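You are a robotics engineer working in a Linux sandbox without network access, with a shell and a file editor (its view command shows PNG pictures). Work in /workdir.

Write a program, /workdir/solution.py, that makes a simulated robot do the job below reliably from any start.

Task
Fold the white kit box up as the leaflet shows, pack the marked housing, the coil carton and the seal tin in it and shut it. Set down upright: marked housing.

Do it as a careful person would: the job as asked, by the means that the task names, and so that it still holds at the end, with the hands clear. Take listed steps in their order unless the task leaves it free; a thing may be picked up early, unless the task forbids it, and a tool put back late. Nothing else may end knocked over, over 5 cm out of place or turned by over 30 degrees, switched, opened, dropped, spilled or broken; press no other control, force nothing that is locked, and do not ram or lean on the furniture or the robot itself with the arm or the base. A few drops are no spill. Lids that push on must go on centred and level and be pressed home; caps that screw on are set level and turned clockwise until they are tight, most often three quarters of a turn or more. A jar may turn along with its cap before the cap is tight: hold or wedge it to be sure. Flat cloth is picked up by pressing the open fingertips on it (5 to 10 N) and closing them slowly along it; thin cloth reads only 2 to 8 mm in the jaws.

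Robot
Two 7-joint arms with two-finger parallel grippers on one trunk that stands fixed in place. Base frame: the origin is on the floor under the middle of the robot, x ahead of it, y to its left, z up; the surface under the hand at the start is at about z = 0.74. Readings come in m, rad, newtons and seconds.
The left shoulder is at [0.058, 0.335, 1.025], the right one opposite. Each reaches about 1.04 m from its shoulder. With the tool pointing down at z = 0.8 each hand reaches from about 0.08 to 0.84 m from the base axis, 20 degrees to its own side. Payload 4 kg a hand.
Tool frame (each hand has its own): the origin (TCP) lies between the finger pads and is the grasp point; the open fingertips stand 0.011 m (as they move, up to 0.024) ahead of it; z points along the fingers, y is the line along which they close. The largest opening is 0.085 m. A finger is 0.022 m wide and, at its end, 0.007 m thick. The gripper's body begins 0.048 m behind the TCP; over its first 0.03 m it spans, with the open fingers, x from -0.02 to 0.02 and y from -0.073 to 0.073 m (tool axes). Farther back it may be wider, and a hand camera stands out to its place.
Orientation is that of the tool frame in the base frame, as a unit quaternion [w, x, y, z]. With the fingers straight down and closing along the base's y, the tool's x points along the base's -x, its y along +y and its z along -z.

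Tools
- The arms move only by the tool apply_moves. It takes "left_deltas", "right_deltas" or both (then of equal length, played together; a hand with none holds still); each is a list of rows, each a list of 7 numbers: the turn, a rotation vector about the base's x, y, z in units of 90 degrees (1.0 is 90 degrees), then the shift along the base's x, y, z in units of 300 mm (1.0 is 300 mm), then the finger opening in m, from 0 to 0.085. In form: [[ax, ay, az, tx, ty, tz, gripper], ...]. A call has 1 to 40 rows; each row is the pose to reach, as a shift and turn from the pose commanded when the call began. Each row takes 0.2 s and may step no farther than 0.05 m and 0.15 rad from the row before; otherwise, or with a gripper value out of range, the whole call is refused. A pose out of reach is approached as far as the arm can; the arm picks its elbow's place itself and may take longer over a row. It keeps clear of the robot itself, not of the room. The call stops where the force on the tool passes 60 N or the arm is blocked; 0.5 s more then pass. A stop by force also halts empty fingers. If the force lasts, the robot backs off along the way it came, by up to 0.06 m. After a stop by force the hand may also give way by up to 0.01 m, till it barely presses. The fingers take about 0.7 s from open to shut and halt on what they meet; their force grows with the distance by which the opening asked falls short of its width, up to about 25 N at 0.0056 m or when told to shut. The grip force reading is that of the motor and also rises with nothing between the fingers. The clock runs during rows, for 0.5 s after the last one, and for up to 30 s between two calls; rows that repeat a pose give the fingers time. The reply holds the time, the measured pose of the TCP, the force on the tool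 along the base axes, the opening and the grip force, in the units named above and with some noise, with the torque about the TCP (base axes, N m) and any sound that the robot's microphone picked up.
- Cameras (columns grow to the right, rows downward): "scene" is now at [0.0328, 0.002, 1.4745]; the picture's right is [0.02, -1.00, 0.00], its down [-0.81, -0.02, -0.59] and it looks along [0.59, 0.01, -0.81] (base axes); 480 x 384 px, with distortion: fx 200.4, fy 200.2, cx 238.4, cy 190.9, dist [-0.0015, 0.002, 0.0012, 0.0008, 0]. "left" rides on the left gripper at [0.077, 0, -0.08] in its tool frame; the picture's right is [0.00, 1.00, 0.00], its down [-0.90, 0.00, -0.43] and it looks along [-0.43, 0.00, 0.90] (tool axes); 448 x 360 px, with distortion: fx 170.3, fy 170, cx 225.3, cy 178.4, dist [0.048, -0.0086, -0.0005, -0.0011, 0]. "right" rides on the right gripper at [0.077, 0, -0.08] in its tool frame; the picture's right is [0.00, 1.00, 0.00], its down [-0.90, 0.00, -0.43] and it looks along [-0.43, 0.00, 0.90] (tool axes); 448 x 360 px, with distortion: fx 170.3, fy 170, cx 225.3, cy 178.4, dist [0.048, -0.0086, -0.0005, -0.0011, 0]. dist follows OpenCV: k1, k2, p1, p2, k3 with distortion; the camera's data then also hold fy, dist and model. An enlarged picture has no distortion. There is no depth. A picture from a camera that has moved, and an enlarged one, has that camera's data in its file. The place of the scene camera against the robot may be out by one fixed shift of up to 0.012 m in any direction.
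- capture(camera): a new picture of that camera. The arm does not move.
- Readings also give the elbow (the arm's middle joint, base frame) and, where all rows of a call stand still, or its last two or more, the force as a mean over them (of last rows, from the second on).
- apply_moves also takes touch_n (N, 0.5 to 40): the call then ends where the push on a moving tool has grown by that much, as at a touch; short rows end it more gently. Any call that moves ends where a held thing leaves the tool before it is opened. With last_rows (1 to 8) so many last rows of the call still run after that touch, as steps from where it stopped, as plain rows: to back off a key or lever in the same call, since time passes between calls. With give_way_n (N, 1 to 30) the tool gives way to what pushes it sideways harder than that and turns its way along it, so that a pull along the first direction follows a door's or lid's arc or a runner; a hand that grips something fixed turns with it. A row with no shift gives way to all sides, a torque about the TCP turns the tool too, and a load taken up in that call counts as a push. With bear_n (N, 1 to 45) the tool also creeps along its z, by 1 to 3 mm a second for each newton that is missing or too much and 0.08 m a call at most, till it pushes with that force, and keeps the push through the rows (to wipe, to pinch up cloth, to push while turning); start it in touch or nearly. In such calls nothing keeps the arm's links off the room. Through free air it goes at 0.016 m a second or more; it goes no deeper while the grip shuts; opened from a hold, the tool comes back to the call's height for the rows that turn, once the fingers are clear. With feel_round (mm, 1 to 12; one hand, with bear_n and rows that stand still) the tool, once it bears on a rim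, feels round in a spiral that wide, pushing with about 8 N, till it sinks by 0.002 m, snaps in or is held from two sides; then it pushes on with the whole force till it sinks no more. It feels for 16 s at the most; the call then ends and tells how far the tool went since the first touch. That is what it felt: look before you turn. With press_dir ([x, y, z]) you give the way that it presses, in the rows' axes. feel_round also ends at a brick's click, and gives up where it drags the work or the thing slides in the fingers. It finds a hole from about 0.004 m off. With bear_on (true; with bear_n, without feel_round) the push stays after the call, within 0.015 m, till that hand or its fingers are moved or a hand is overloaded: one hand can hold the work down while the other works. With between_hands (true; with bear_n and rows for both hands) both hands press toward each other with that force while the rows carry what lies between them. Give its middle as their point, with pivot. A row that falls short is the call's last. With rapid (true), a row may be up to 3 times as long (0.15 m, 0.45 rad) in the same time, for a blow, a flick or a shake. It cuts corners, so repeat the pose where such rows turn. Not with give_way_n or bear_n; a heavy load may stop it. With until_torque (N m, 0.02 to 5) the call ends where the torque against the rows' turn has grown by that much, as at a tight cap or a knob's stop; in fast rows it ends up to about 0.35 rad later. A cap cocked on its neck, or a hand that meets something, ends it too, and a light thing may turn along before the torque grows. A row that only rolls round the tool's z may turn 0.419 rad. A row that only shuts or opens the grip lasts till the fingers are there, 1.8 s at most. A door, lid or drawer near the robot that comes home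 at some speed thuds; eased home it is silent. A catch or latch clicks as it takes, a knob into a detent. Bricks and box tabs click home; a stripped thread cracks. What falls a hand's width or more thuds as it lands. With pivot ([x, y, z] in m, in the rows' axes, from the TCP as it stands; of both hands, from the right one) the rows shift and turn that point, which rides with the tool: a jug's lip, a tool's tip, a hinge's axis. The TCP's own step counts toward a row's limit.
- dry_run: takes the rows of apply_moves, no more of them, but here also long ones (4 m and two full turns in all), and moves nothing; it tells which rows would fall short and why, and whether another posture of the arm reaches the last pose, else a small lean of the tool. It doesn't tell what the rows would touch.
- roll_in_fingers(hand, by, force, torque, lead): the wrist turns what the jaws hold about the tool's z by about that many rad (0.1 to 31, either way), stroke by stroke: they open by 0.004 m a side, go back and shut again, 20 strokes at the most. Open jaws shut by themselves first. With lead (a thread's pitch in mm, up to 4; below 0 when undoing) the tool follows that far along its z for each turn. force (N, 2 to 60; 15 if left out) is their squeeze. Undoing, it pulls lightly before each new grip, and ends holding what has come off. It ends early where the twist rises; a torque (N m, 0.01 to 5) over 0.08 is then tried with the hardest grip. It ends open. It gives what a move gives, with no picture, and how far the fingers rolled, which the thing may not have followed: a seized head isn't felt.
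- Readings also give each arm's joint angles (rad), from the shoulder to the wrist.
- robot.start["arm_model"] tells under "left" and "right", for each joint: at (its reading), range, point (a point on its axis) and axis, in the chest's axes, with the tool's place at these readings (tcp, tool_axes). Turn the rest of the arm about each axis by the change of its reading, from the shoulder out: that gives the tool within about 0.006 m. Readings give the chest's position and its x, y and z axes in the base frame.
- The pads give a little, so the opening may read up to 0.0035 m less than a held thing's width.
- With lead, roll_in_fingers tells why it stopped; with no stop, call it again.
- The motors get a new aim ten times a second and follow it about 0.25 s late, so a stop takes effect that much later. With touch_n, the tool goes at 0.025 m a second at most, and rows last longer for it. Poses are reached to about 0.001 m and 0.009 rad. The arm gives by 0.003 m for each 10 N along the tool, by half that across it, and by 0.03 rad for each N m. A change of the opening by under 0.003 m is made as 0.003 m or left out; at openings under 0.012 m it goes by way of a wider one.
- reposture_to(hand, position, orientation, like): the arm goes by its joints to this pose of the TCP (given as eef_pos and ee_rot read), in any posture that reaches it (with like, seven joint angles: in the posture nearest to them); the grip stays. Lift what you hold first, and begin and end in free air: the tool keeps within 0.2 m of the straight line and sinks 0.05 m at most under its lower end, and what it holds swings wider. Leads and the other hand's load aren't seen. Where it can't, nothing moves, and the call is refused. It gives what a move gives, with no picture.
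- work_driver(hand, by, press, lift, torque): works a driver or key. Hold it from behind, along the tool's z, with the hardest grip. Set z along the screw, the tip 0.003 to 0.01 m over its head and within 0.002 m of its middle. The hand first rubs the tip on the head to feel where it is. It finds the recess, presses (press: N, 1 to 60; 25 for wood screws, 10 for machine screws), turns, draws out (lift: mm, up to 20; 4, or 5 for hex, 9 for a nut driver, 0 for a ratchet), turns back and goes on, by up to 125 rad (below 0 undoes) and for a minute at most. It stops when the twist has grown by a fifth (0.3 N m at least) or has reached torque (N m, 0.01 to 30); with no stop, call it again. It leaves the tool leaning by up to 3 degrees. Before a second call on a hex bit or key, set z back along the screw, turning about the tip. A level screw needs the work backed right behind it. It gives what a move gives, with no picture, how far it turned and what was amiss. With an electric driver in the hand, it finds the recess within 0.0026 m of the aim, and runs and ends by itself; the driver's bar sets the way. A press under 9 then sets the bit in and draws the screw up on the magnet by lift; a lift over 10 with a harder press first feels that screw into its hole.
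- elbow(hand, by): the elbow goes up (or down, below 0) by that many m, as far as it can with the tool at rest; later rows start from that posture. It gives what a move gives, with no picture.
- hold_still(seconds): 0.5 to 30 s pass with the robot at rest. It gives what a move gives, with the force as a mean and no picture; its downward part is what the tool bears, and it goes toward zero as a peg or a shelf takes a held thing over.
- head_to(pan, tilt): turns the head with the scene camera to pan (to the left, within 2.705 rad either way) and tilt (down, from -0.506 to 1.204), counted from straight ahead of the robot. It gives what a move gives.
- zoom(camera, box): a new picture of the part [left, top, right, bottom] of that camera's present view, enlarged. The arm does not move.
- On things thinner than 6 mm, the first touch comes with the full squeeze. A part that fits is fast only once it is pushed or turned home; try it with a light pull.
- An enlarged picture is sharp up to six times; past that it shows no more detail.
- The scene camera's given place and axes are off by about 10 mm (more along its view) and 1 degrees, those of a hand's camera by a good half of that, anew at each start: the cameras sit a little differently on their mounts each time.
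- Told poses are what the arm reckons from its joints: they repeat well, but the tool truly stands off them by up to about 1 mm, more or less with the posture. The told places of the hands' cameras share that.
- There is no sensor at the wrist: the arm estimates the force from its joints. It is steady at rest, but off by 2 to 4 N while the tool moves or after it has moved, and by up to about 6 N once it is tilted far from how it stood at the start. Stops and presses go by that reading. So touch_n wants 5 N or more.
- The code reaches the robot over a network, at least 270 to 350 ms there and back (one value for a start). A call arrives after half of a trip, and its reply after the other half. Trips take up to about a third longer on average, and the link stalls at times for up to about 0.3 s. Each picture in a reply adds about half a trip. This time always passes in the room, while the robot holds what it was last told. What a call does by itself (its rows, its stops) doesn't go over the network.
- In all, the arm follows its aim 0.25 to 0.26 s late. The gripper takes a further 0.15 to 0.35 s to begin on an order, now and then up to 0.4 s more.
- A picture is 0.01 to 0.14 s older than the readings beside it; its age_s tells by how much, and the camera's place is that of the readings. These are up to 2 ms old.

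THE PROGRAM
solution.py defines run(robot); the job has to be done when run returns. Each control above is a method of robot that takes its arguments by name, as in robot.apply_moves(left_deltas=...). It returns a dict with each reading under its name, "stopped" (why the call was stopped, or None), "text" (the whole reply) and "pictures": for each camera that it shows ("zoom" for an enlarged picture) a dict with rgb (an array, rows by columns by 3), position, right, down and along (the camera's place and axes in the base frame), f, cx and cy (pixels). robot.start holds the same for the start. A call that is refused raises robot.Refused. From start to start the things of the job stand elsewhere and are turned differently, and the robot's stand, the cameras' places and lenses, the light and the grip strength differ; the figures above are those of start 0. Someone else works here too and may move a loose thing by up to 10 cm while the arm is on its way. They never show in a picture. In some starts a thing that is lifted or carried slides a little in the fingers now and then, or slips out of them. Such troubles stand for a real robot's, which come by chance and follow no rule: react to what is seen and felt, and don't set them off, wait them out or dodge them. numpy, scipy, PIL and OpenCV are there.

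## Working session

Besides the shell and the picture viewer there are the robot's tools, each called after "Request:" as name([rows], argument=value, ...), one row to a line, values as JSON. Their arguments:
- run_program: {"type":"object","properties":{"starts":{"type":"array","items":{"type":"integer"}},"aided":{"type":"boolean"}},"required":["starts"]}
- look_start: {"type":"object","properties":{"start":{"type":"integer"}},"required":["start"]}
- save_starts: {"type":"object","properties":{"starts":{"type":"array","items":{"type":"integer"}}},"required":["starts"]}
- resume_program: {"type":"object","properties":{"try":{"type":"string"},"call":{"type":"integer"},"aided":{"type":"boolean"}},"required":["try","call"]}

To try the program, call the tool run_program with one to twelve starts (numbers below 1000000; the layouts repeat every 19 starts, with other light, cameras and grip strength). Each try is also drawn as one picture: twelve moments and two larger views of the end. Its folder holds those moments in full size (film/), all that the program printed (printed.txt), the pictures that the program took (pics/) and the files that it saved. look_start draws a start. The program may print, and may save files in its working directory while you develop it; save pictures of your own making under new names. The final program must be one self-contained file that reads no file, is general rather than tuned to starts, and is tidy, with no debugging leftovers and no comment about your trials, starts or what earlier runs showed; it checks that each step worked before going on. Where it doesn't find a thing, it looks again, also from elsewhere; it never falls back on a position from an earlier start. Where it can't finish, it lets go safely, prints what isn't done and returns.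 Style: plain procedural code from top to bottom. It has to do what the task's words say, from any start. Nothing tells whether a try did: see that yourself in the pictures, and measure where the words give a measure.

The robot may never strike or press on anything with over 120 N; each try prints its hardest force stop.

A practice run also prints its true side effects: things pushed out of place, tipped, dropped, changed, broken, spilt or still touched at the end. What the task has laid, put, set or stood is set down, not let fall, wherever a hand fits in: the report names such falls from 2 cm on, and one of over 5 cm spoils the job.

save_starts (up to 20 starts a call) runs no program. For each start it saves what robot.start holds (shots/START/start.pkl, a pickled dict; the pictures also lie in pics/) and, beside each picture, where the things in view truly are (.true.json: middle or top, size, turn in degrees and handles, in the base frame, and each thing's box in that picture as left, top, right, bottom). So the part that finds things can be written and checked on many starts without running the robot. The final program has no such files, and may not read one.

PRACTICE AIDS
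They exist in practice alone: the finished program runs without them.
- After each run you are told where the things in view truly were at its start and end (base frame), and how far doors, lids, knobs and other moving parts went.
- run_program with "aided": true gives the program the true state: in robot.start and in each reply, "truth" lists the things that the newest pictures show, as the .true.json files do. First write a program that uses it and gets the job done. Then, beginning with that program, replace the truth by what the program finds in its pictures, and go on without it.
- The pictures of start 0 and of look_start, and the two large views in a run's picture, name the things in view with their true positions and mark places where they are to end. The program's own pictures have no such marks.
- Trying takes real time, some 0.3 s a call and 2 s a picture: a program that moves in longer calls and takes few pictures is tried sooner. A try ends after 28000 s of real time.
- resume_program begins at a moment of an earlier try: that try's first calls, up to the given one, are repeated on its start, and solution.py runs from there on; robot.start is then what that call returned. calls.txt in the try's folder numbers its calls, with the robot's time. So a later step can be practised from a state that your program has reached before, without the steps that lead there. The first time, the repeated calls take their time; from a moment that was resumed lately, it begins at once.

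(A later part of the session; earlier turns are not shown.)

Request:
run_program(starts=[110,111,112,113,114,115,116,117,118,119])

```text
start 110: the program ran to its end; ended at 623 s after 275 calls; force stops 0; side effects: none; picture: runs/071_start110/film.png
truly, at the start (base frame, m): white kit box middle [0.504, 0.144, 0.741], turned -15.0 degrees; marked housing middle [0.576, -0.134, 0.756], turned 166.0 degrees; white kit box inside top [0.504, 0.146, 0.743], turned -15.0 degrees; coil carton middle [0.414, -0.126, 0.755], turned -100.0 degrees; seal tin middle [0.707, -0.068, 0.75], turned 133.0 degrees; white kit box back wall middle [0.525, 0.225, 0.741], turned to -0.0 degrees (shut 90.0, open 0.0); white kit box left back ear middle [0.425, 0.25, 0.741], turned to 0.0 degrees (shut 90.0, open 0.0); white kit box left side middle [0.404, 0.171, 0.741], turned to 0.0 degrees (shut 90.0, open 0.0); white kit box right back ear middle [0.624, 0.198, 0.741], turned to 0.0 degrees (shut 90.0, open 0.0); white kit box lid middle [0.545, 0.3, 0.741], turned to -0.0 degrees (shut 90.0, open 0.0); white kit box right side middle [0.604, 0.118, 0.741], turned to 0.0 degrees (shut 90.0, open 0.0); white kit box front wall middle [0.482, 0.064, 0.741], turned to -0.0 degrees (shut 90.0, open 0.0); white kit box left lid wing middle [0.456, 0.326, 0.741], turned to 0.0 degrees (shut 90.0, open 0.0); white kit box wall top middle [0.476, 0.04, 0.741], turned to -0.0 degrees (shut 90.0, open 0.0); white kit box right lid wing middle [0.635, 0.279, 0.741], turned to 0.0 degrees (shut 90.0, open 0.0); white kit box left front ear middle [0.382, 0.088, 0.741], turned to -0.0 degrees (shut 90.0, open 0.0)
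truly, at the end (base frame, m): white kit box middle [0.505, 0.144, 0.741], turned -3.0 degrees; marked housing middle [0.501, 0.15, 0.759], turned 87.0 degrees; white kit box inside top [0.505, 0.146, 0.743], turned -3.0 degrees; coil carton middle [0.46, 0.152, 0.758], turned -93.0 degrees; seal tin middle [0.546, 0.148, 0.753], turned 120.0 degrees; red plug middle [0.441, -0.405, 0.747], turned -90.0 degrees; red plug middle [0.441, -0.465, 0.747], turned -90.0 degrees; yellow plug middle [0.441, -0.525, 0.747], turned -90.0 degrees; red air hose middle [0.56, -0.435, 0.743]; white kit box left back ear middle [0.451, 0.205, 0.763], turned to 89.3 degrees (shut 90.0, open 0.0); white kit box back wall middle [0.508, 0.207, 0.763], turned to 87.0 degrees (shut 90.0, open 0.0); white kit box left lid wing middle [0.429, 0.152, 0.769], turned to 91.7 degrees (shut 90.0, open 0.0); white kit box right back ear middle [0.566, 0.2, 0.763], turned to 89.3 degrees (shut 90.0, open 0.0); white kit box lid middle [0.506, 0.151, 0.785], turned to 92.3 degrees (shut 90.0, open 0.0); white kit box left side middle [0.424, 0.148, 0.763], turned to 89.1 degrees (shut 90.0, open 0.0); white kit box right lid wing middle [0.582, 0.145, 0.769], turned to 93.1 degrees (shut 90.0, open 0.0)
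truly, parts that move: white kit box back wall turns from 90 (shut) to 0 (open) degrees: -0 at the start, -0.5 to 90.6 on the way, 87 at the end; white kit box left back ear turns from 90 (shut) to 0 (open) degrees: 0 at the start, -5 to 152.8 on the way, 89.3 at the end; white kit box left side turns from 90 (shut) to 0 (open) degrees: 0 at the start, 0 to 136.8 on the way, 89.1 at the end; white kit box right back ear turns from 90 (shut) to 0 (open) degrees: 0 at the start, -2.7 to 153.5 on the way, 89.3 at the end; white kit box lid turns from 90 (shut) to 0 (open) degrees: -0 at the start, -0.1 to 92.5 on the way, 92.3 at the end; white kit box right side turns from 90 (shut) to 0 (open) degrees: 0 at the start, 0 to 135.7 on the way, 89.1 at the end; white kit box front wall turns from 90 (shut) to 0 (open) degrees: -0 at the start, -0 to 92.3 on the way, 89.3 at the end; white kit box left lid wing turns from 90 (shut) to 0 (open) degrees: 0 at the start, 0 to 156.3 on the way, 91.7 at the end
The box is folded, packed and shut.

start 111: the program ran to its end; ended at 685 s after 300 calls; force stops 0; side effects: none; picture: runs/071_start111/film.png
truly, at the start (base frame, m): white kit box middle [0.393, 0.183, 0.741], turned 24.0 degrees; marked housing middle [0.458, -0.136, 0.756], turned -149.0 degrees; white kit box inside top [0.393, 0.184, 0.743], turned 24.0 degrees; coil carton middle [0.315, -0.153, 0.755], turned -74.0 degrees; seal tin middle [0.46, -0.035, 0.75], turned -164.0 degrees; white kit box right front ear middle [0.522, 0.146, 0.741], turned to -0.0 degrees (shut 90.0, open 0.0); white kit box right side middle [0.488, 0.224, 0.741], turned to 0.0 degrees (shut 90.0, open 0.0); white kit box front wall middle [0.427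, 0.106, 0.741], turned to -0.0 degrees (shut 90.0, open 0.0); white kit box wall top middle [0.437, 0.084, 0.741], turned to -0.0 degrees (shut 90.0, open 0.0); white kit box inner wall middle [0.447, 0.061, 0.741], turned to 0.0 degrees (shut 90.0, open 0.0); white kit box right back ear middle [0.454, 0.3, 0.741], turned to 0.0 degrees (shut 90.0, open 0.0); white kit box back wall middle [0.36, 0.259, 0.741], turned to -0.0 degrees (shut 90.0, open 0.0); leaflet middle [0.765, 0.042, 0.873], turned -101.0 degrees; white kit box left front ear middle [0.333, 0.063, 0.741], turned to -0.0 degrees (shut 90.0, open 0.0); white kit box left side middle [0.299, 0.141, 0.741], turned to 0.0 degrees (shut 90.0, open 0.0); white kit box right lid wing middle [0.412, 0.37, 0.741], turned to 0.0 degrees (shut 90.0, open 0.0)
truly, at the end (base frame, m): white kit box middle [0.47, 0.24, 0.741], turned 0.0 degrees; marked housing middle [0.464, 0.247, 0.759], turned -91.0 degrees; white kit box inside top [0.47, 0.242, 0.743], turned 0.0 degrees; coil carton middle [0.425, 0.246, 0.758], turned -90.0 degrees; seal tin middle [0.509, 0.246, 0.753], turned 148.0 degrees; red plug middle [0.341, -0.405, 0.747], turned -90.0 degrees; red air hose middle [0.46, -0.435, 0.743]; red plug middle [0.341, -0.465, 0.747], turned -90.0 degrees; white kit box back wall middle [0.471, 0.303, 0.763], turned to 87.1 degrees (shut 90.0, open 0.0); yellow plug middle [0.341, -0.525, 0.747], turned -90.0 degrees; white kit box lid middle [0.47, 0.247, 0.784], turned to 93.0 degrees (shut 90.0, open 0.0); white kit box right back ear middle [0.528, 0.298, 0.763], turned to 89.3 degrees (shut 90.0, open 0.0); white kit box left lid wing middle [0.394, 0.245, 0.769], turned to 90.9 degrees (shut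 90.0, open 0.0); white kit box left side middle [0.389, 0.24, 0.763], turned to 89.6 degrees (shut 90.0, open 0.0); white kit box right lid wing middle [0.546, 0.244, 0.769], turned to 93.2 degrees (shut 90.0, open 0.0); white kit box wall top middle [0.47, 0.181, 0.784], turned to 92.8 degrees (shut 90.0, open 0.0)
truly, parts that move: white kit box right front ear turns from 90 (shut) to 0 (open) degrees: -0 at the start, -3.5 to 153.2 on the way, 89.5 at the end; white kit box right side turns from 90 (shut) to 0 (open) degrees: 0 at the start, 0 to 136.1 on the way, 89.6 at the end; white kit box front wall turns from 90 (shut) to 0 (open) degrees: -0 at the start, -0.1 to 91.4 on the way, 89.3 at the end; white kit box wall top turns from 90 (shut) to 0 (open) degrees: -0 at the start, -0 to 95.2 on the way, 92.8 at the end; white kit box inner wall turns from 90 (shut) to 0 (open) degrees: 0 at the start, 0 to 123.2 on the way, 86.2 at the end; white kit box right back ear turns from 90 (shut) to 0 (open) degrees: 0 at the start, -3.5 to 154.2 on the way, 89.3 at the end; white kit box back wall turns from 90 (shut) to 0 (open) degrees: -0 at the start, -0.8 to 90.6 on the way, 87.1 at the end; white kit box left front ear turns from 90 (shut) to 0 (open) degrees: -0 at the start, -5.6 to 154.4 on the way, 89.5 at the end
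Could not pack the seal tin: the seal tin is not in the fingers.
Could not pack the seal tin: the seal tin is not in the fingers.
The box is folded, packed and shut.

start 112: the program ran to its end; ended at 631 s after 276 calls; force stops 0; side effects: none; picture: runs/071_start112/film.png
truly, at the start (base frame, m): white kit box middle [0.437, 0.082, 0.741], turned 18.0 degrees; marked housing middle [0.539, -0.159, 0.756], turned 108.0 degrees; white kit box inside top [0.436, 0.084, 0.743], turned 18.0 degrees; coil carton middle [0.449, -0.184, 0.755], turned -101.0 degrees; seal tin middle [0.314, -0.163, 0.75], turned -126.0 degrees; red air hose middle [0.46, -0.435, 0.743]; white kit box back wall middle [0.411, 0.161, 0.741], turned to -0.0 degrees (shut 90.0, open 0.0); red plug middle [0.341, -0.405, 0.747], turned -90.0 degrees; white kit box right back ear middle [0.509, 0.193, 0.741], turned to 0.0 degrees (shut 90.0, open 0.0); white kit box lid middle [0.387, 0.236, 0.741], turned to -0.0 degrees (shut 90.0, open 0.0); white kit box right side middle [0.535, 0.114, 0.741], turned to 0.0 degrees (shut 90.0, open 0.0); white kit box left back ear middle [0.314, 0.129, 0.741], turned to 0.0 degrees (shut 90.0, open 0.0); white kit box right lid wing middle [0.474, 0.267, 0.741], turned to 0.0 degrees (shut 90.0, open 0.0); white kit box left side middle [0.339, 0.05, 0.741], turned to 0.0 degrees (shut 90.0, open 0.0); white kit box inner wall middle [0.478, -0.044, 0.741], turned to 0.0 degrees (shut 90.0, open 0.0); white kit box front wall middle [0.463, 0.003, 0.741], turned to -0.0 degrees (shut 90.0, open 0.0)
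truly, at the end (base frame, m): white kit box middle [0.472, 0.142, 0.741], turned -2.0 degrees; marked housing middle [0.468, 0.147, 0.759], turned 89.0 degrees; white kit box inside top [0.472, 0.144, 0.743], turned -2.0 degrees; coil carton middle [0.427, 0.148, 0.758], turned -92.0 degrees; seal tin middle [0.512, 0.146, 0.753], turned -150.0 degrees; red plug middle [0.341, -0.405, 0.747], turned -90.0 degrees; red air hose middle [0.46, -0.435, 0.743]; red plug middle [0.341, -0.465, 0.747], turned -90.0 degrees; yellow plug middle [0.341, -0.525, 0.747], turned -90.0 degrees; white kit box left back ear middle [0.417, 0.202, 0.763], turned to 89.3 degrees (shut 90.0, open 0.0); white kit box back wall middle [0.474, 0.205, 0.763], turned to 87.1 degrees (shut 90.0, open 0.0); white kit box right back ear middle [0.531, 0.199, 0.763], turned to 89.3 degrees (shut 90.0, open 0.0); white kit box lid middle [0.472, 0.149, 0.784], turned to 92.9 degrees (shut 90.0, open 0.0); white kit box left lid wing middle [0.396, 0.149, 0.769], turned to 92.8 degrees (shut 90.0, open 0.0); white kit box left side middle [0.391, 0.145, 0.763], turned to 89.5 degrees (shut 90.0, open 0.0); white kit box right lid wing middle [0.548, 0.144, 0.769], turned to 94.5 degrees (shut 90.0, open 0.0)
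truly, parts that move: white kit box back wall turns from 90 (shut) to 0 (open) degrees: -0 at the start, -0.4 to 90.6 on the way, 87.1 at the end; white kit box right back ear turns from 90 (shut) to 0 (open) degrees: 0 at the start, -2.5 to 156.4 on the way, 89.3 at the end; white kit box lid turns from 90 (shut) to 0 (open) degrees: -0 at the start, -0.1 to 92.9 on the way, 92.9 at the end; white kit box right side turns from 90 (shut) to 0 (open) degrees: 0 at the start, 0 to 135.6 on the way, 89.5 at the end; white kit box left back ear turns from 90 (shut) to 0 (open) degrees: 0 at the start, -6.8 to 152.9 on the way, 89.3 at the end; white kit box right lid wing turns from 90 (shut) to 0 (open) degrees: 0 at the start, 0 to 161.3 on the way, 94.5 at the end; white kit box left side turns from 90 (shut) to 0 (open) degrees: 0 at the start, 0 to 137.7 on the way, 89.5 at the end; white kit box inner wall turns from 90 (shut) to 0 (open) degrees: 0 at the start, 0 to 121.6 on the way, 86.4 at the end
The box is folded, packed and shut.

start 113: the program ran to its end; ended at 629 s after 273 calls; force stops 0; side effects: none; picture: runs/071_start113/film.png
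truly, at the start (base frame, m): white kit box middle [0.459, 0.2, 0.741], turned -5.0 degrees; marked housing middle [0.507, -0.115, 0.756], turned -57.0 degrees; white kit box inside top [0.459, 0.202, 0.743], turned -5.0 degrees; coil carton middle [0.27, -0.12, 0.755], turned -31.0 degrees; seal tin middle [0.331, 0.0, 0.75], turned 54.0 degrees; white kit box back wall middle [0.466, 0.283, 0.741], turned to -0.0 degrees (shut 90.0, open 0.0); white kit box lid middle [0.472, 0.361, 0.741], turned to -0.0 degrees (shut 90.0, open 0.0); white kit box right lid wing middle [0.565, 0.356, 0.741], turned to 0.0 degrees (shut 90.0, open 0.0); white kit box right back ear middle [0.568, 0.274, 0.741], turned to 0.0 degrees (shut 90.0, open 0.0); white kit box lid flap middle [0.478, 0.434, 0.741], turned to 0.0 degrees (shut 90.0, open 0.0); red air hose middle [0.41, -0.335, 0.743]; leaflet middle [0.721, 0.223, 0.873], turned -91.0 degrees; white kit box left lid wing middle [0.38, 0.372, 0.741], turned to 0.0 degrees (shut 90.0, open 0.0); white kit box left back ear middle [0.363, 0.291, 0.741], turned to 0.0 degrees (shut 90.0, open 0.0); white kit box right side middle [0.562, 0.192, 0.741], turned to 0.0 degrees (shut 90.0, open 0.0); white kit box left side middle [0.356, 0.209, 0.741], turned to 0.0 degrees (shut 90.0, open 0.0)
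truly, at the end (base frame, m): white kit box middle [0.455, 0.209, 0.741], turned -3.0 degrees; marked housing middle [0.45, 0.214, 0.759], turned -93.0 degrees; white kit box inside top [0.455, 0.21, 0.743], turned -3.0 degrees; seal tin middle [0.496, 0.213, 0.753], turned 12.0 degrees; red air hose middle [0.41, -0.335, 0.743]; red plug middle [0.291, -0.365, 0.747], turned -90.0 degrees; yellow plug middle [0.291, -0.425, 0.747], turned -90.0 degrees; red plug middle [0.291, -0.305, 0.747], turned -90.0 degrees; white kit box left back ear middle [0.401, 0.27, 0.763], turned to 89.3 degrees (shut 90.0, open 0.0); white kit box back wall middle [0.458, 0.271, 0.763], turned to 87.0 degrees (shut 90.0, open 0.0); white kit box right back ear middle [0.515, 0.264, 0.763], turned to 89.3 degrees (shut 90.0, open 0.0); white kit box lid middle [0.455, 0.216, 0.785], turned to 92.9 degrees (shut 90.0, open 0.0); white kit box left lid wing middle [0.379, 0.217, 0.769], turned to 92.0 degrees (shut 90.0, open 0.0); white kit box left side middle [0.373, 0.213, 0.763], turned to 89.3 degrees (shut 90.0, open 0.0); white kit box right lid wing middle [0.531, 0.209, 0.769], turned to 92.3 degrees (shut 90.0, open 0.0); white kit box right side middle [0.537, 0.204, 0.763], turned to 89.3 degrees (shut 90.0, open 0.0)
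truly, parts that move: white kit box back wall turns from 90 (shut) to 0 (open) degrees: -0 at the start, -0.5 to 90.6 on the way, 87 at the end; white kit box lid turns from 90 (shut) to 0 (open) degrees: -0 at the start, -0.1 to 92.9 on the way, 92.9 at the end; white kit box right lid wing turns from 90 (shut) to 0 (open) degrees: 0 at the start, 0 to 158.5 on the way, 92.3 at the end; white kit box right back ear turns from 90 (shut) to 0 (open) degrees: 0 at the start, -5 to 155.3 on the way, 89.3 at the end; white kit box lid flap turns from 90 (shut) to 0 (open) degrees: 0 at the start, 0 to 109.6 on the way, 86.5 at the end; white kit box left lid wing turns from 90 (shut) to 0 (open) degrees: 0 at the start, 0 to 157.5 on the way, 92 at the end; white kit box left back ear turns from 90 (shut) to 0 (open) degrees: 0 at the start, -6.5 to 152.5 on the way, 89.3 at the end; white kit box right side turns from 90 (shut) to 0 (open) degrees: 0 at the start, 0 to 136.8 on the way, 89.3 at the end
The box is folded, packed and shut.

start 114: the program ran to its end; ended at 759 s after 304 calls; force stops 0; side effects: none; picture: runs/071_start114/film.png
truly, at the start (base frame, m): white kit box middle [0.553, 0.071, 0.741], turned -147.0 degrees; marked housing middle [0.404, 0.014, 0.756], turned -137.0 degrees; white kit box inside top [0.553, 0.069, 0.743], turned -147.0 degrees; coil carton middle [0.516, -0.14, 0.755], turned 95.0 degrees; seal tin middle [0.767, -0.171, 0.75], turned -65.0 degrees; white kit box inner wall middle [0.481, 0.182, 0.741], turned to 0.0 degrees (shut 90.0, open 0.0); white kit box wall top middle [0.494, 0.162, 0.741], turned to -0.0 degrees (shut 90.0, open 0.0); white kit box front wall middle [0.507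, 0.141, 0.741], turned to -0.0 degrees (shut 90.0, open 0.0); white kit box left front ear middle [0.593, 0.198, 0.741], turned to -0.0 degrees (shut 90.0, open 0.0); red plug middle [0.441, -0.355, 0.747], turned -90.0 degrees; white kit box right front ear middle [0.42, 0.087, 0.741], turned to -0.0 degrees (shut 90.0, open 0.0); red air hose middle [0.56, -0.385, 0.743]; white kit box right lid wing middle [0.563, -0.117, 0.741], turned to 0.0 degrees (shut 90.0, open 0.0); white kit box left side middle [0.639, 0.127, 0.741], turned to 0.0 degrees (shut 90.0, open 0.0); red plug middle [0.441, -0.415, 0.747], turned -90.0 degrees; white kit box right side middle [0.466, 0.015, 0.741], turned to 0.0 degrees (shut 90.0, open 0.0)
truly, at the end (base frame, m): white kit box middle [0.546, 0.178, 0.741], turned -1.0 degrees; marked housing middle [0.542, 0.183, 0.759], turned 89.0 degrees; white kit box inside top [0.546, 0.179, 0.743], turned -1.0 degrees; coil carton middle [0.502, 0.183, 0.758], turned 90.0 degrees; seal tin middle [0.587, 0.182, 0.753], turned -66.0 degrees; red plug middle [0.441, -0.355, 0.747], turned -90.0 degrees; red plug middle [0.441, -0.415, 0.747], turned -90.0 degrees; yellow plug middle [0.441, -0.475, 0.747], turned -90.0 degrees; red air hose middle [0.56, -0.385, 0.743]; white kit box left back ear middle [0.489, 0.237, 0.763], turned to 89.3 degrees (shut 90.0, open 0.0); white kit box back wall middle [0.547, 0.24, 0.763], turned to 87.1 degrees (shut 90.0, open 0.0); white kit box left lid wing middle [0.47, 0.183, 0.769], turned to 93.9 degrees (shut 90.0, open 0.0); white kit box left side middle [0.464, 0.179, 0.763], turned to 89.2 degrees (shut 90.0, open 0.0); white kit box lid middle [0.546, 0.185, 0.784], turned to 93.0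 degrees (shut 90.0, open 0.0); white kit box right back ear middle [0.604, 0.235, 0.763], turned to 89.3 degrees (shut 90.0, open 0.0); white kit box left front ear middle [0.491, 0.12, 0.763], turned to 89.5 degrees (shut 90.0, open 0.0)
truly, parts that move: white kit box inner wall turns from 90 (shut) to 0 (open) degrees: 0 at the start, 0 to 123.6 on the way, 89.2 at the end; white kit box wall top turns from 90 (shut) to 0 (open) degrees: -0 at the start, -0 to 91.7 on the way, 89.8 at the end; white kit box front wall turns from 90 (shut) to 0 (open) degrees: -0 at the start, -0 to 93 on the way, 89.3 at the end; white kit box left front ear turns from 90 (shut) to 0 (open) degrees: -0 at the start, -7.5 to 149.4 on the way, 89.5 at the end; white kit box right front ear turns from 90 (shut) to 0 (open) degrees: -0 at the start, -2.9 to 155.6 on the way, 89.5 at the end; white kit box right lid wing turns from 90 (shut) to 0 (open) degrees: 0 at the start, 0 to 160.3 on the way, 93.8 at the end; white kit box left side turns from 90 (shut) to 0 (open) degrees: 0 at the start, 0 to 138 on the way, 89.2 at the end; white kit box right side turns from 90 (shut) to 0 (open) degrees: 0 at the start, 0 to 135.8 on the way, 89.2 at the end
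The box is folded, packed and shut.

start 115: the program ran to its end; ended at 657 s after 275 calls; force stops 0; side effects: none; picture: runs/071_start115/film.png
truly, at the start (base frame, m): white kit box middle [0.336, 0.071, 0.741], turned -6.0 degrees; marked housing middle [0.577, -0.008, 0.756], turned -132.0 degrees; white kit box inside top [0.336, 0.073, 0.743], turned -6.0 degrees; coil carton middle [0.602, -0.106, 0.755], turned 51.0 degrees; seal tin middle [0.266, -0.133, 0.75], turned 29.0 degrees; red air hose middle [0.41, -0.335, 0.743]; white kit box right front ear middle [0.429, -0.025, 0.741], turned to -0.0 degrees (shut 90.0, open 0.0); red plug middle [0.291, -0.305, 0.747], turned -90.0 degrees; white kit box right lid wing middle [0.445, 0.224, 0.741], turned to 0.0 degrees (shut 90.0, open 0.0); white kit box inner wall middle [0.322, -0.061, 0.741], turned to 0.0 degrees (shut 90.0, open 0.0); white kit box right back ear middle [0.447, 0.142, 0.741], turned to 0.0 degrees (shut 90.0, open 0.0); white kit box lid middle [0.352, 0.231, 0.741], turned to -0.0 degrees (shut 90.0, open 0.0); white kit box back wall middle [0.344, 0.154, 0.741], turned to -0.0 degrees (shut 90.0, open 0.0); white kit box wall top middle [0.324, -0.037, 0.741], turned to -0.0 degrees (shut 90.0, open 0.0); red plug middle [0.291, -0.365, 0.747], turned -90.0 degrees; white kit box lid flap middle [0.36, 0.304, 0.741], turned to 0.0 degrees (shut 90.0, open 0.0)
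truly, at the end (base frame, m): white kit box middle [0.443, 0.165, 0.741], turned -3.0 degrees; marked housing middle [0.439, 0.17, 0.759], turned -93.0 degrees; white kit box inside top [0.443, 0.167, 0.743], turned -3.0 degrees; coil carton middle [0.397, 0.173, 0.758], turned 86.0 degrees; seal tin middle [0.485, 0.168, 0.753], turned -6.0 degrees; red air hose middle [0.41, -0.335, 0.743]; red plug middle [0.291, -0.365, 0.747], turned -90.0 degrees; yellow plug middle [0.291, -0.425, 0.747], turned -90.0 degrees; red plug middle [0.291, -0.305, 0.747], turned -90.0 degrees; white kit box left back ear middle [0.389, 0.227, 0.763], turned to 89.3 degrees (shut 90.0, open 0.0); white kit box back wall middle [0.446, 0.228, 0.763], turned to 87.1 degrees (shut 90.0, open 0.0); white kit box right back ear middle [0.503, 0.22, 0.763], turned to 89.3 degrees (shut 90.0, open 0.0); white kit box lid middle [0.443, 0.172, 0.784], turned to 93.0 degrees (shut 90.0, open 0.0); white kit box left lid wing middle [0.367, 0.174, 0.769], turned to 93.2 degrees (shut 90.0, open 0.0); white kit box left side middle [0.361, 0.17, 0.763], turned to 89.6 degrees (shut 90.0, open 0.0); white kit box right lid wing middle [0.519, 0.165, 0.769], turned to 92.6 degrees (shut 90.0, open 0.0)
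truly, parts that move: white kit box right front ear turns from 90 (shut) to 0 (open) degrees: -0 at the start, -3.7 to 157.6 on the way, 89.5 at the end; white kit box right lid wing turns from 90 (shut) to 0 (open) degrees: 0 at the start, 0 to 157.9 on the way, 92.6 at the end; white kit box inner wall turns from 90 (shut) to 0 (open) degrees: 0 at the start, 0 to 122.7 on the way, 86.3 at the end; white kit box right back ear turns from 90 (shut) to 0 (open) degrees: 0 at the start, -3.7 to 155.5 on the way, 89.3 at the end; white kit box lid turns from 90 (shut) to 0 (open) degrees: -0 at the start, -0.1 to 93 on the way, 93 at the end; white kit box back wall turns from 90 (shut) to 0 (open) degrees: -0 at the start, -0.4 to 90.6 on the way, 87.1 at the end; white kit box wall top turns from 90 (shut) to 0 (open) degrees: -0 at the start, -0 to 94.9 on the way, 92.7 at the end; white kit box lid flap turns from 90 (shut) to 0 (open) degrees: 0 at the start, 0 to 106.1 on the way, 86.3 at the end
The box is folded, packed and shut.

start 116: the program ran to its end; ended at 611 s after 271 calls; force stops 0; side effects: none; picture: runs/071_start116/film.png
truly, at the start (base frame, m): white kit box middle [0.403, 0.226, 0.741], turned -9.0 degrees; marked housing middle [0.545, -0.006, 0.756], turned -150.0 degrees; white kit box inside top [0.403, 0.227, 0.743], turned -9.0 degrees; coil carton middle [0.263, 0.018, 0.755], turned 80.0 degrees; seal tin middle [0.271, -0.143, 0.75], turned 60.0 degrees; red air hose middle [0.41, -0.335, 0.743]; white kit box right front ear middle [0.491, 0.126, 0.741], turned to -0.0 degrees (shut 90.0, open 0.0); white kit box back wall middle [0.415, 0.308, 0.741], turned to -0.0 degrees (shut 90.0, open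 0.0); white kit box right back ear middle [0.517, 0.292, 0.741], turned to 0.0 degrees (shut 90.0, open 0.0); leaflet middle [0.695, 0.298, 0.873], turned -85.0 degrees; white kit box inner wall middle [0.382, 0.094, 0.741], turned to 0.0 degrees (shut 90.0, open 0.0); white kit box lid middle [0.427, 0.385, 0.741], turned to -0.0 degrees (shut 90.0, open 0.0); white kit box right lid wing middle [0.519, 0.373, 0.741], turned to 0.0 degrees (shut 90.0, open 0.0); white kit box right side middle [0.505, 0.21, 0.741], turned to 0.0 degrees (shut 90.0, open 0.0); white kit box wall top middle [0.386, 0.119, 0.741], turned to -0.0 degrees (shut 90.0, open 0.0); white kit box left back ear middle [0.313, 0.323, 0.741], turned to 0.0 degrees (shut 90.0, open 0.0)
truly, at the end (base frame, m): white kit box middle [0.416, 0.201, 0.741], turned -1.0 degrees; marked housing middle [0.411, 0.206, 0.759], turned -91.0 degrees; white kit box inside top [0.416, 0.203, 0.743], turned -1.0 degrees; coil carton middle [0.371, 0.207, 0.758], turned 89.0 degrees; seal tin middle [0.456, 0.206, 0.753], turned 29.0 degrees; red air hose middle [0.41, -0.335, 0.743]; red plug middle [0.291, -0.365, 0.747], turned -90.0 degrees; yellow plug middle [0.291, -0.425, 0.747], turned -90.0 degrees; red plug middle [0.291, -0.305, 0.747], turned -90.0 degrees; white kit box back wall middle [0.417, 0.264, 0.763], turned to 87.0 degrees (shut 90.0, open 0.0); white kit box left back ear middle [0.36, 0.261, 0.763], turned to 89.3 degrees (shut 90.0, open 0.0); white kit box right back ear middle [0.474, 0.259, 0.763], turned to 89.3 degrees (shut 90.0, open 0.0); white kit box lid middle [0.416, 0.209, 0.785], turned to 92.3 degrees (shut 90.0, open 0.0); white kit box left lid wing middle [0.34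, 0.207, 0.769], turned to 94.5 degrees (shut 90.0, open 0.0); white kit box right lid wing middle [0.492, 0.205, 0.769], turned to 94.6 degrees (shut 90.0, open 0.0); white kit box left side middle [0.334, 0.203, 0.763], turned to 89.6 degrees (shut 90.0, open 0.0)
truly, parts that move: white kit box right front ear turns from 90 (shut) to 0 (open) degrees: -0 at the start, -6.4 to 155.3 on the way, 89.5 at the end; white kit box back wall turns from 90 (shut) to 0 (open) degrees: -0 at the start, -0.6 to 90.6 on the way, 87 at the end; white kit box right back ear turns from 90 (shut) to 0 (open) degrees: 0 at the start, -6.4 to 154.9 on the way, 89.3 at the end; white kit box inner wall turns from 90 (shut) to 0 (open) degrees: 0 at the start, 0 to 125.5 on the way, 86.3 at the end; white kit box lid turns from 90 (shut) to 0 (open) degrees: -0 at the start, -0.2 to 92.3 on the way, 92.3 at the end; white kit box right lid wing turns from 90 (shut) to 0 (open) degrees: 0 at the start, 0 to 161.3 on the way, 94.6 at the end; white kit box right side turns from 90 (shut) to 0 (open) degrees: 0 at the start, 0 to 137.5 on the way, 89.6 at the end; white kit box wall top turns from 90 (shut) to 0 (open) degrees: -0 at the start, -0 to 95.1 on the way, 92.7 at the end
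The box is folded, packed and shut.

start 117: the program ran to its end; ended at 650 s after 280 calls; force stops 0; side effects: none; picture: runs/071_start117/film.png
truly, at the start (base frame, m): white kit box middle [0.5, 0.157, 0.741], turned 58.0 degrees; marked housing middle [0.45, -0.111, 0.756], turned -99.0 degrees; white kit box inside top [0.498, 0.158, 0.743], turned 58.0 degrees; coil carton middle [0.543, -0.172, 0.755], turned -146.0 degrees; seal tin middle [0.335, -0.075, 0.75], turned -152.0 degrees; white kit box right back ear middle [0.485, 0.288, 0.741], turned to 0.0 degrees (shut 90.0, open 0.0); white kit box right side middle [0.555, 0.244, 0.741], turned to 0.0 degrees (shut 90.0, open 0.0); white kit box back wall middle [0.429, 0.201, 0.741], turned to -0.0 degrees (shut 90.0, open 0.0); white kit box right lid wing middle [0.411, 0.323, 0.741], turned to 0.0 degrees (shut 90.0, open 0.0); white kit box lid middle [0.364, 0.243, 0.741], turned to -0.0 degrees (shut 90.0, open 0.0); white kit box right front ear middle [0.627, 0.198, 0.741], turned to -0.0 degrees (shut 90.0, open 0.0); white kit box front wall middle [0.57, 0.112, 0.741], turned to -0.0 degrees (shut 90.0, open 0.0); red air hose middle [0.46, -0.385, 0.743]; white kit box left back ear middle [0.375, 0.114, 0.741], turned to 0.0 degrees (shut 90.0, open 0.0); white kit box wall top middle [0.591, 0.099, 0.741], turned to -0.0 degrees (shut 90.0, open 0.0); white kit box left side middle [0.444, 0.07, 0.741], turned to 0.0 degrees (shut 90.0, open 0.0)
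truly, at the end (base frame, m): white kit box middle [0.472, 0.165, 0.741], turned -1.0 degrees; marked housing middle [0.467, 0.169, 0.759], turned -90.0 degrees; white kit box inside top [0.472, 0.166, 0.743], turned -1.0 degrees; coil carton middle [0.427, 0.171, 0.758], turned -91.0 degrees; seal tin middle [0.512, 0.17, 0.753], turned 176.0 degrees; red plug middle [0.341, -0.355, 0.747], turned -90.0 degrees; red plug middle [0.341, -0.415, 0.747], turned -90.0 degrees; red air hose middle [0.46, -0.385, 0.743]; yellow plug middle [0.341, -0.475, 0.747], turned -90.0 degrees; white kit box left back ear middle [0.415, 0.224, 0.763], turned to 89.3 degrees (shut 90.0, open 0.0); white kit box back wall middle [0.472, 0.227, 0.763], turned to 87.1 degrees (shut 90.0, open 0.0); white kit box right back ear middle [0.53, 0.222, 0.763], turned to 89.3 degrees (shut 90.0, open 0.0); white kit box lid middle [0.472, 0.172, 0.785], turned to 92.8 degrees (shut 90.0, open 0.0); white kit box left lid wing middle [0.395, 0.17, 0.769], turned to 91.6 degrees (shut 90.0, open 0.0); white kit box left side middle [0.39, 0.165, 0.763], turned to 89.5 degrees (shut 90.0, open 0.0); white kit box right lid wing middle [0.547, 0.168, 0.769], turned to 95.1 degrees (shut 90.0, open 0.0)
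truly, parts that move: white kit box right back ear turns from 90 (shut) to 0 (open) degrees: 0 at the start, -2.8 to 155.8 on the way, 89.3 at the end; white kit box right side turns from 90 (shut) to 0 (open) degrees: 0 at the start, 0 to 135.7 on the way, 89.5 at the end; white kit box back wall turns from 90 (shut) to 0 (open) degrees: -0 at the start, -0.3 to 90.6 on the way, 87.1 at the end; white kit box right lid wing turns from 90 (shut) to 0 (open) degrees: 0 at the start, 0 to 162.1 on the way, 95.1 at the end; white kit box lid turns from 90 (shut) to 0 (open) degrees: -0 at the start, -0.1 to 92.8 on the way, 92.8 at the end; white kit box right front ear turns from 90 (shut) to 0 (open) degrees: -0 at the start, -2.8 to 156.2 on the way, 89.5 at the end; white kit box front wall turns from 90 (shut) to 0 (open) degrees: -0 at the start, -0 to 91.7 on the way, 89.3 at the end; white kit box left back ear turns from 90 (shut) to 0 (open) degrees: 0 at the start, -5.1 to 152.5 on the way, 89.3 at the end
The box is folded, packed and shut.

start 118: the program ran to its end; ended at 606 s after 272 calls; force stops 0; side effects: none; picture: runs/071_start118/film.png
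truly, at the start (base frame, m): white kit box middle [0.477, 0.155, 0.741], turned 5.0 degrees; marked housing middle [0.575, -0.14, 0.756], turned 162.0 degrees; white kit box inside top [0.476, 0.157, 0.743], turned 5.0 degrees; coil carton middle [0.451, -0.23, 0.755], turned 41.0 degrees; seal tin middle [0.35, -0.223, 0.75], turned 73.0 degrees; white kit box front wall middle [0.483, 0.072, 0.741], turned to -0.0 degrees (shut 90.0, open 0.0); white kit box left side middle [0.374, 0.147, 0.741], turned to 0.0 degrees (shut 90.0, open 0.0); white kit box wall top middle [0.485, 0.047, 0.741], turned to -0.0 degrees (shut 90.0, open 0.0); white kit box left front ear middle [0.381, 0.062, 0.741], turned to -0.0 degrees (shut 90.0, open 0.0); white kit box inner wall middle [0.487, 0.023, 0.741], turned to 0.0 degrees (shut 90.0, open 0.0); white kit box back wall middle [0.47, 0.238, 0.741], turned to -0.0 degrees (shut 90.0, open 0.0); white kit box left back ear middle [0.368, 0.229, 0.741], turned to 0.0 degrees (shut 90.0, open 0.0); white kit box right side middle [0.579, 0.163, 0.741], turned to 0.0 degrees (shut 90.0, open 0.0); white kit box right front ear middle [0.586, 0.078, 0.741], turned to -0.0 degrees (shut 90.0, open 0.0); white kit box right back ear middle [0.573, 0.245, 0.741], turned to 0.0 degrees (shut 90.0, open 0.0); white kit box lid middle [0.464, 0.316, 0.741], turned to -0.0 degrees (shut 90.0, open 0.0)
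truly, at the end (base frame, m): white kit box middle [0.473, 0.153, 0.741], turned 1.0 degrees; marked housing middle [0.467, 0.159, 0.759], turned 92.0 degrees; white kit box inside top [0.473, 0.155, 0.743], turned 1.0 degrees; coil carton middle [0.427, 0.158, 0.758], turned 91.0 degrees; seal tin middle [0.513, 0.161, 0.753], turned 66.0 degrees; red plug middle [0.341, -0.405, 0.747], turned -90.0 degrees; red air hose middle [0.46, -0.435, 0.743]; red plug middle [0.341, -0.465, 0.747], turned -90.0 degrees; yellow plug middle [0.341, -0.525, 0.747], turned -90.0 degrees; white kit box left back ear middle [0.414, 0.211, 0.763], turned to 89.3 degrees (shut 90.0, open 0.0); white kit box back wall middle [0.472, 0.216, 0.763], turned to 87.0 degrees (shut 90.0, open 0.0); white kit box right back ear middle [0.529, 0.213, 0.763], turned to 89.3 degrees (shut 90.0, open 0.0); white kit box lid middle [0.473, 0.161, 0.784], turned to 92.9 degrees (shut 90.0, open 0.0); white kit box left lid wing middle [0.397, 0.156, 0.769], turned to 92.6 degrees (shut 90.0, open 0.0); white kit box left side middle [0.391, 0.151, 0.763], turned to 89.5 degrees (shut 90.0, open 0.0); white kit box right lid wing middle [0.549, 0.16, 0.769], turned to 92.6 degrees (shut 90.0, open 0.0)
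truly, parts that move: white kit box front wall turns from 90 (shut) to 0 (open) degrees: -0 at the start, -0.1 to 91.2 on the way, 89.3 at the end; white kit box left side turns from 90 (shut) to 0 (open) degrees: 0 at the start, -0.1 to 137.2 on the way, 89.5 at the end; white kit box wall top turns from 90 (shut) to 0 (open) degrees: -0 at the start, -0 to 94.6 on the way, 92.3 at the end; white kit box left front ear turns from 90 (shut) to 0 (open) degrees: -0 at the start, -5.8 to 154 on the way, 89.5 at the end; white kit box inner wall turns from 90 (shut) to 0 (open) degrees: 0 at the start, 0 to 121.3 on the way, 86.8 at the end; white kit box back wall turns from 90 (shut) to 0 (open) degrees: -0 at the start, -0.3 to 90.6 on the way, 87 at the end; white kit box left back ear turns from 90 (shut) to 0 (open) degrees: 0 at the start, -5.8 to 152.7 on the way, 89.3 at the end; white kit box right side turns from 90 (shut) to 0 (open) degrees: 0 at the start, 0 to 135.8 on the way, 89.5 at the end
The box is folded, packed and shut.

start 119: the program ran to its end; ended at 718 s after 299 calls; force stops 0; side effects: none; picture: runs/071_start119/film.png
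truly, at the start (base frame, m): white kit box middle [0.502, 0.044, 0.741], turned -126.0 degrees; marked housing middle [0.545, -0.213, 0.756], turned -53.0 degrees; white kit box inside top [0.504, 0.043, 0.743], turned -126.0 degrees; coil carton middle [0.663, -0.235, 0.755], turned -30.0 degrees; seal tin middle [0.441, -0.263, 0.75], turned 55.0 degrees; red plug middle [0.441, -0.455, 0.747], turned -90.0 degrees; white kit box right lid wing middle [0.581, -0.128, 0.741], turned to 0.0 degrees (shut 90.0, open 0.0); white kit box right back ear middle [0.509, -0.088, 0.741], turned to 0.0 degrees (shut 90.0, open 0.0); white kit box front wall middle [0.435, 0.092, 0.741], turned to -0.0 degrees (shut 90.0, open 0.0); white kit box wall top middle [0.415, 0.107, 0.741], turned to -0.0 degrees (shut 90.0, open 0.0); white kit box inner wall middle [0.395, 0.121, 0.741], turned to 0.0 degrees (shut 90.0, open 0.0); white kit box left front ear middle [0.494, 0.177, 0.741], turned to -0.0 degrees (shut 90.0, open 0.0); white kit box right front ear middle [0.373, 0.01, 0.741], turned to -0.0 degrees (shut 90.0, open 0.0); white kit box left side middle [0.563, 0.127, 0.741], turned to 0.0 degrees (shut 90.0, open 0.0); red air hose middle [0.56, -0.485, 0.743]; white kit box right side middle [0.442, -0.04, 0.741], turned to 0.0 degrees (shut 90.0, open 0.0)
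truly, at the end (base frame, m): white kit box middle [0.5, 0.136, 0.741], turned -4.0 degrees; marked housing middle [0.493, 0.14, 0.759], turned -94.0 degrees; white kit box inside top [0.5, 0.138, 0.743], turned -4.0 degrees; coil carton middle [0.456, 0.145, 0.758], turned -95.0 degrees; seal tin middle [0.542, 0.14, 0.753], turned 53.0 degrees; red plug middle [0.441, -0.455, 0.747], turned -90.0 degrees; red plug middle [0.441, -0.515, 0.747], turned -90.0 degrees; red air hose middle [0.56, -0.485, 0.743]; yellow plug middle [0.441, -0.575, 0.747], turned -90.0 degrees; white kit box left back ear middle [0.447, 0.198, 0.763], turned to 89.3 degrees (shut 90.0, open 0.0); white kit box back wall middle [0.505, 0.198, 0.763], turned to 87.1 degrees (shut 90.0, open 0.0); white kit box left lid wing middle [0.425, 0.146, 0.768], turned to 93.8 degrees (shut 90.0, open 0.0); white kit box right back ear middle [0.561, 0.19, 0.763], turned to 89.3 degrees (shut 90.0, open 0.0); white kit box lid middle [0.501, 0.143, 0.784], turned to 93.3 degrees (shut 90.0, open 0.0); white kit box left side middle [0.419, 0.142, 0.763], turned to 89.6 degrees (shut 90.0, open 0.0); folded work t-shirt middle [0.578, 0.738, 0.77], turned -89.0 degrees
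truly, parts that move: white kit box right lid wing turns from 90 (shut) to 0 (open) degrees: 0 at the start, 0 to 161.8 on the way, 94.8 at the end; white kit box right back ear turns from 90 (shut) to 0 (open) degrees: 0 at the start, -4.9 to 154.7 on the way, 89.3 at the end; white kit box front wall turns from 90 (shut) to 0 (open) degrees: -0 at the start, -0 to 93 on the way, 89.3 at the end; white kit box wall top turns from 90 (shut) to 0 (open) degrees: -0 at the start, -0 to 95.9 on the way, 93.3 at the end; white kit box inner wall turns from 90 (shut) to 0 (open) degrees: 0 at the start, 0 to 123.7 on the way, 85.8 at the end; white kit box left front ear turns from 90 (shut) to 0 (open) degrees: -0 at the start, -5.6 to 154.9 on the way, 89.5 at the end; white kit box right front ear turns from 90 (shut) to 0 (open) degrees: -0 at the start, -4.9 to 154.9 on the way, 89.5 at the end; white kit box left side turns from 90 (shut) to 0 (open) degrees: 0 at the start, -0.1 to 137.1 on the way, 89.6 at the end
The box is folded, packed and shut.
```

View /workdir/runs/071_start111/film.png

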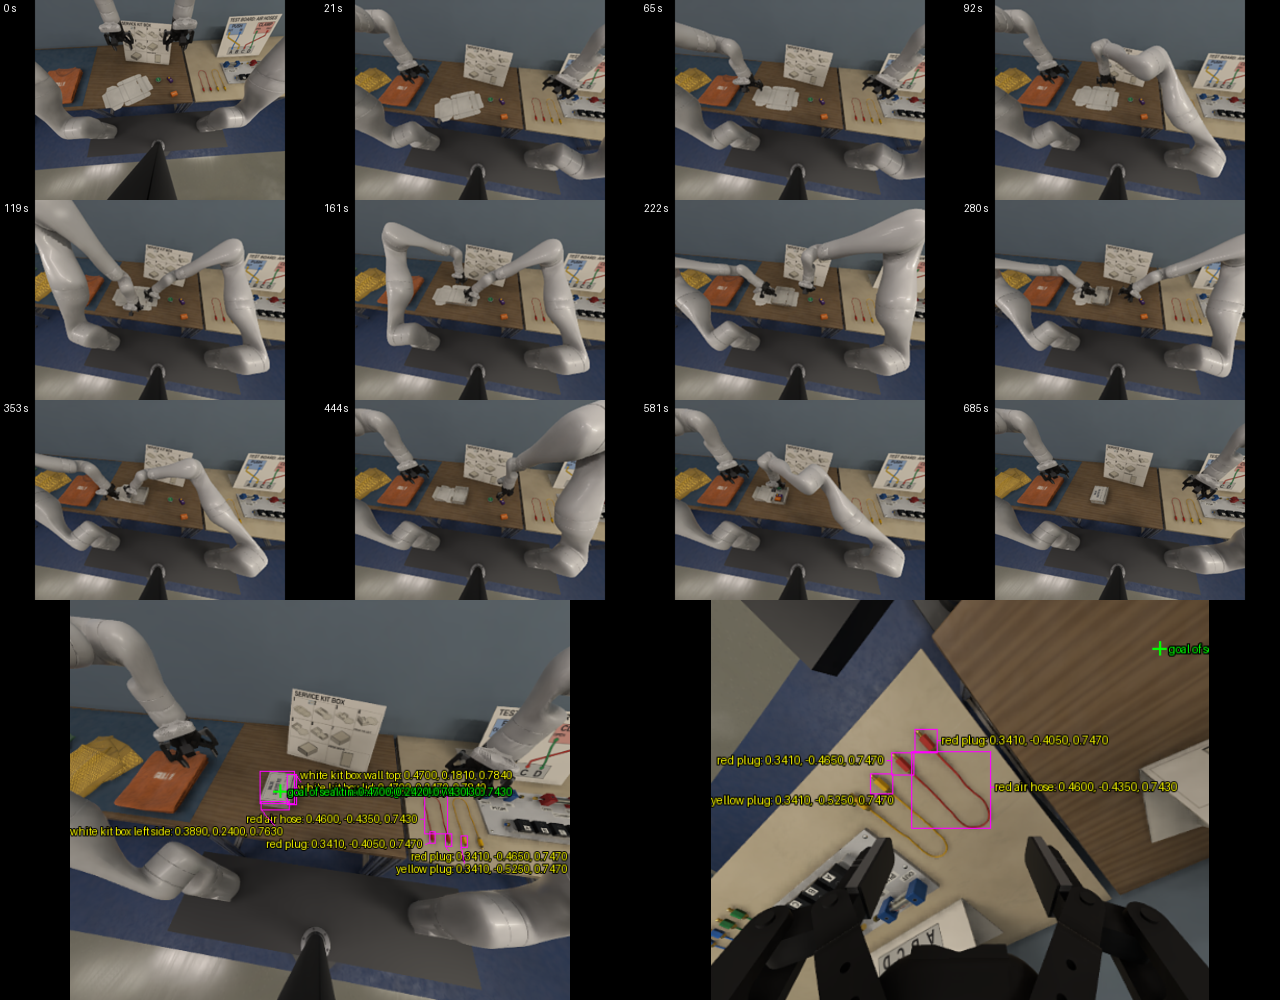

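View /workdir/runs/071_start113/film.png

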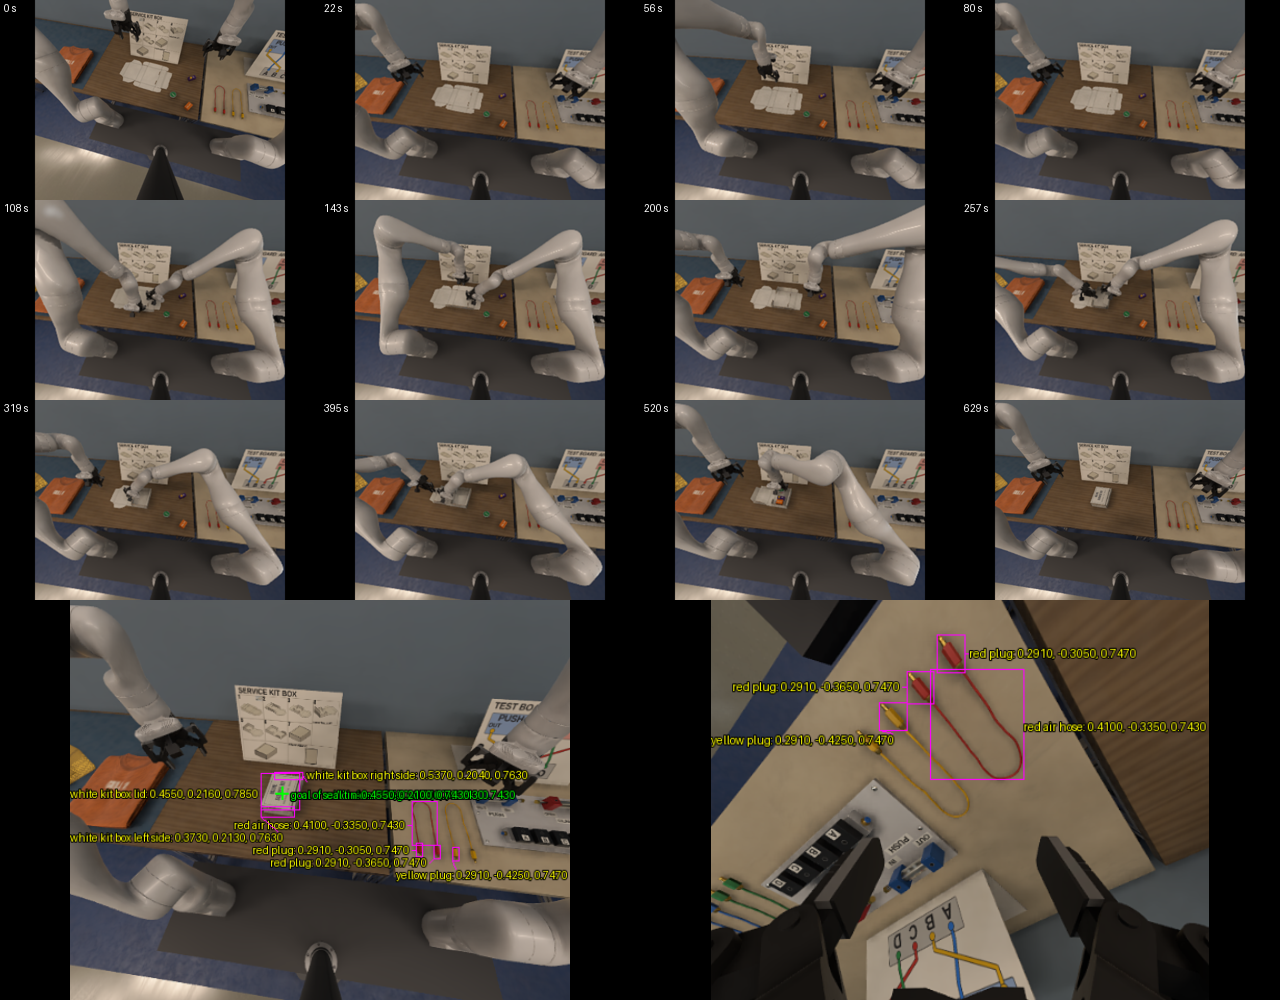

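```bash
cd /workdir; ls runs/071_start111 runs/071_start111/pics | head -100; sed -n 195,262p runs/071_start111/calls.txt | cut -c1-220
```

```text
runs/071_start111:
calls.txt
film
film.png
pics
printed.txt
solution.py

runs/071_start111/pics:
000_left.json
000_left.png
000_right.json
000_right.png
000_scene.json
000_scene.png
003_scene.json
003_scene.png
005_zoom.json
005_zoom.png
008_zoom.json
008_zoom.png
010_zoom.json
010_zoom.png
013_zoom.json
013_zoom.png
015_zoom.json
015_zoom.png
022_zoom.json
022_zoom.png
029_zoom.json
029_zoom.png
032_zoom.json
032_zoom.png
034_zoom.json
034_zoom.png
037_zoom.json
037_zoom.png
041_zoom.json
041_zoom.png
044_zoom.json
044_zoom.png
046_zoom.json
046_zoom.png
049_zoom.json
049_zoom.png
052_zoom.json
052_zoom.png
053_zoom.json
053_zoom.png
055_zoom.json
055_zoom.png
056_zoom.json
056_zoom.png
061_zoom.json
061_zoom.png
069_zoom.json
069_zoom.png
076_zoom.json
076_zoom.png
084_zoom.json
084_zoom.png
091_zoom.json
091_zoom.png
099_zoom.json
099_zoom.png
106_zoom.json
106_zoom.png
112_zoom.json
112_zoom.png
119_zoom.json
119_zoom.png
126_zoom.json
126_zoom.png
133_zoom.json
133_zoom.png
140_zoom.json
140_zoom.png
143_zoom.json
143_zoom.png
167_zoom.json
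167_zoom.png
172_zoom.json
172_zoom.png
178_zoom.json
178_zoom.png
185_zoom.json
185_zoom.png
192_zoom.json
192_zoom.png
198_zoom.json
198_zoom.png
203_zoom.json
203_zoom.png
209_zoom.json
209_zoom.png
216_zoom.json
216_zoom.png
219_zoom.json
219_zoom.png
221_zoom.json
195 459.9 s zoom
196 461.3 s apply_moves
197 464.7 s apply_moves
198 467.0 s apply_moves
199 468.8 s apply_moves
200 469.1 s zoom
201 474.2 s apply_moves
202 474.5 s zoom
203 475.1 s zoom
204 475.7 s zoom
205 478.9 s apply_moves
206 479.3 s zoom
207 481.0 s apply_moves
208 482.4 s apply_moves
209 485.0 s apply_moves
210 487.1 s apply_moves
211 488.7 s apply_moves
212 492.9 s apply_moves
213 493.3 s zoom
214 494.6 s apply_moves
215 497.9 s apply_moves
216 500.1 s apply_moves
217 501.8 s apply_moves
218 506.6 s apply_moves
219 506.9 s zoom
220 507.6 s zoom
221 508.1 s zoom
222 512.1 s apply_moves
223 512.4 s zoom
224 514.2 s apply_moves
225 514.5 s zoom
226 516.2 s apply_moves
227 517.8 s apply_moves
228 520.4 s apply_moves
229 522.5 s apply_moves
230 524.1 s apply_moves
231 526.8 s apply_moves
232 528.3 s apply_moves
233 529.5 s apply_moves
234 535.1 s apply_moves
235 535.4 s zoom
236 536.3 s zoom
237 537.0 s zoom
238 542.6 s apply_moves
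239 542.9 s zoom
240 547.8 s apply_moves
241 549.4 s apply_moves
242 552.0 s apply_moves
243 554.1 s apply_moves
244 555.3 s apply_moves
245 560.8 s apply_moves
246 561.1 s zoom
247 562.0 s zoom
248 562.6 s zoom
249 567.8 s apply_moves
250 568.1 s zoom
251 570.7 s apply_moves
252 572.3 s apply_moves
253 574.9 s apply_moves
254 577.0 s apply_moves
255 578.8 s apply_moves
256 581.0 s apply_moves
257 581.3 s zoom
258 582.7 s apply_moves
259 585.9 s apply_moves
260 587.9 s apply_moves
261 589.8 s apply_moves
262 594.6 s apply_moves
```

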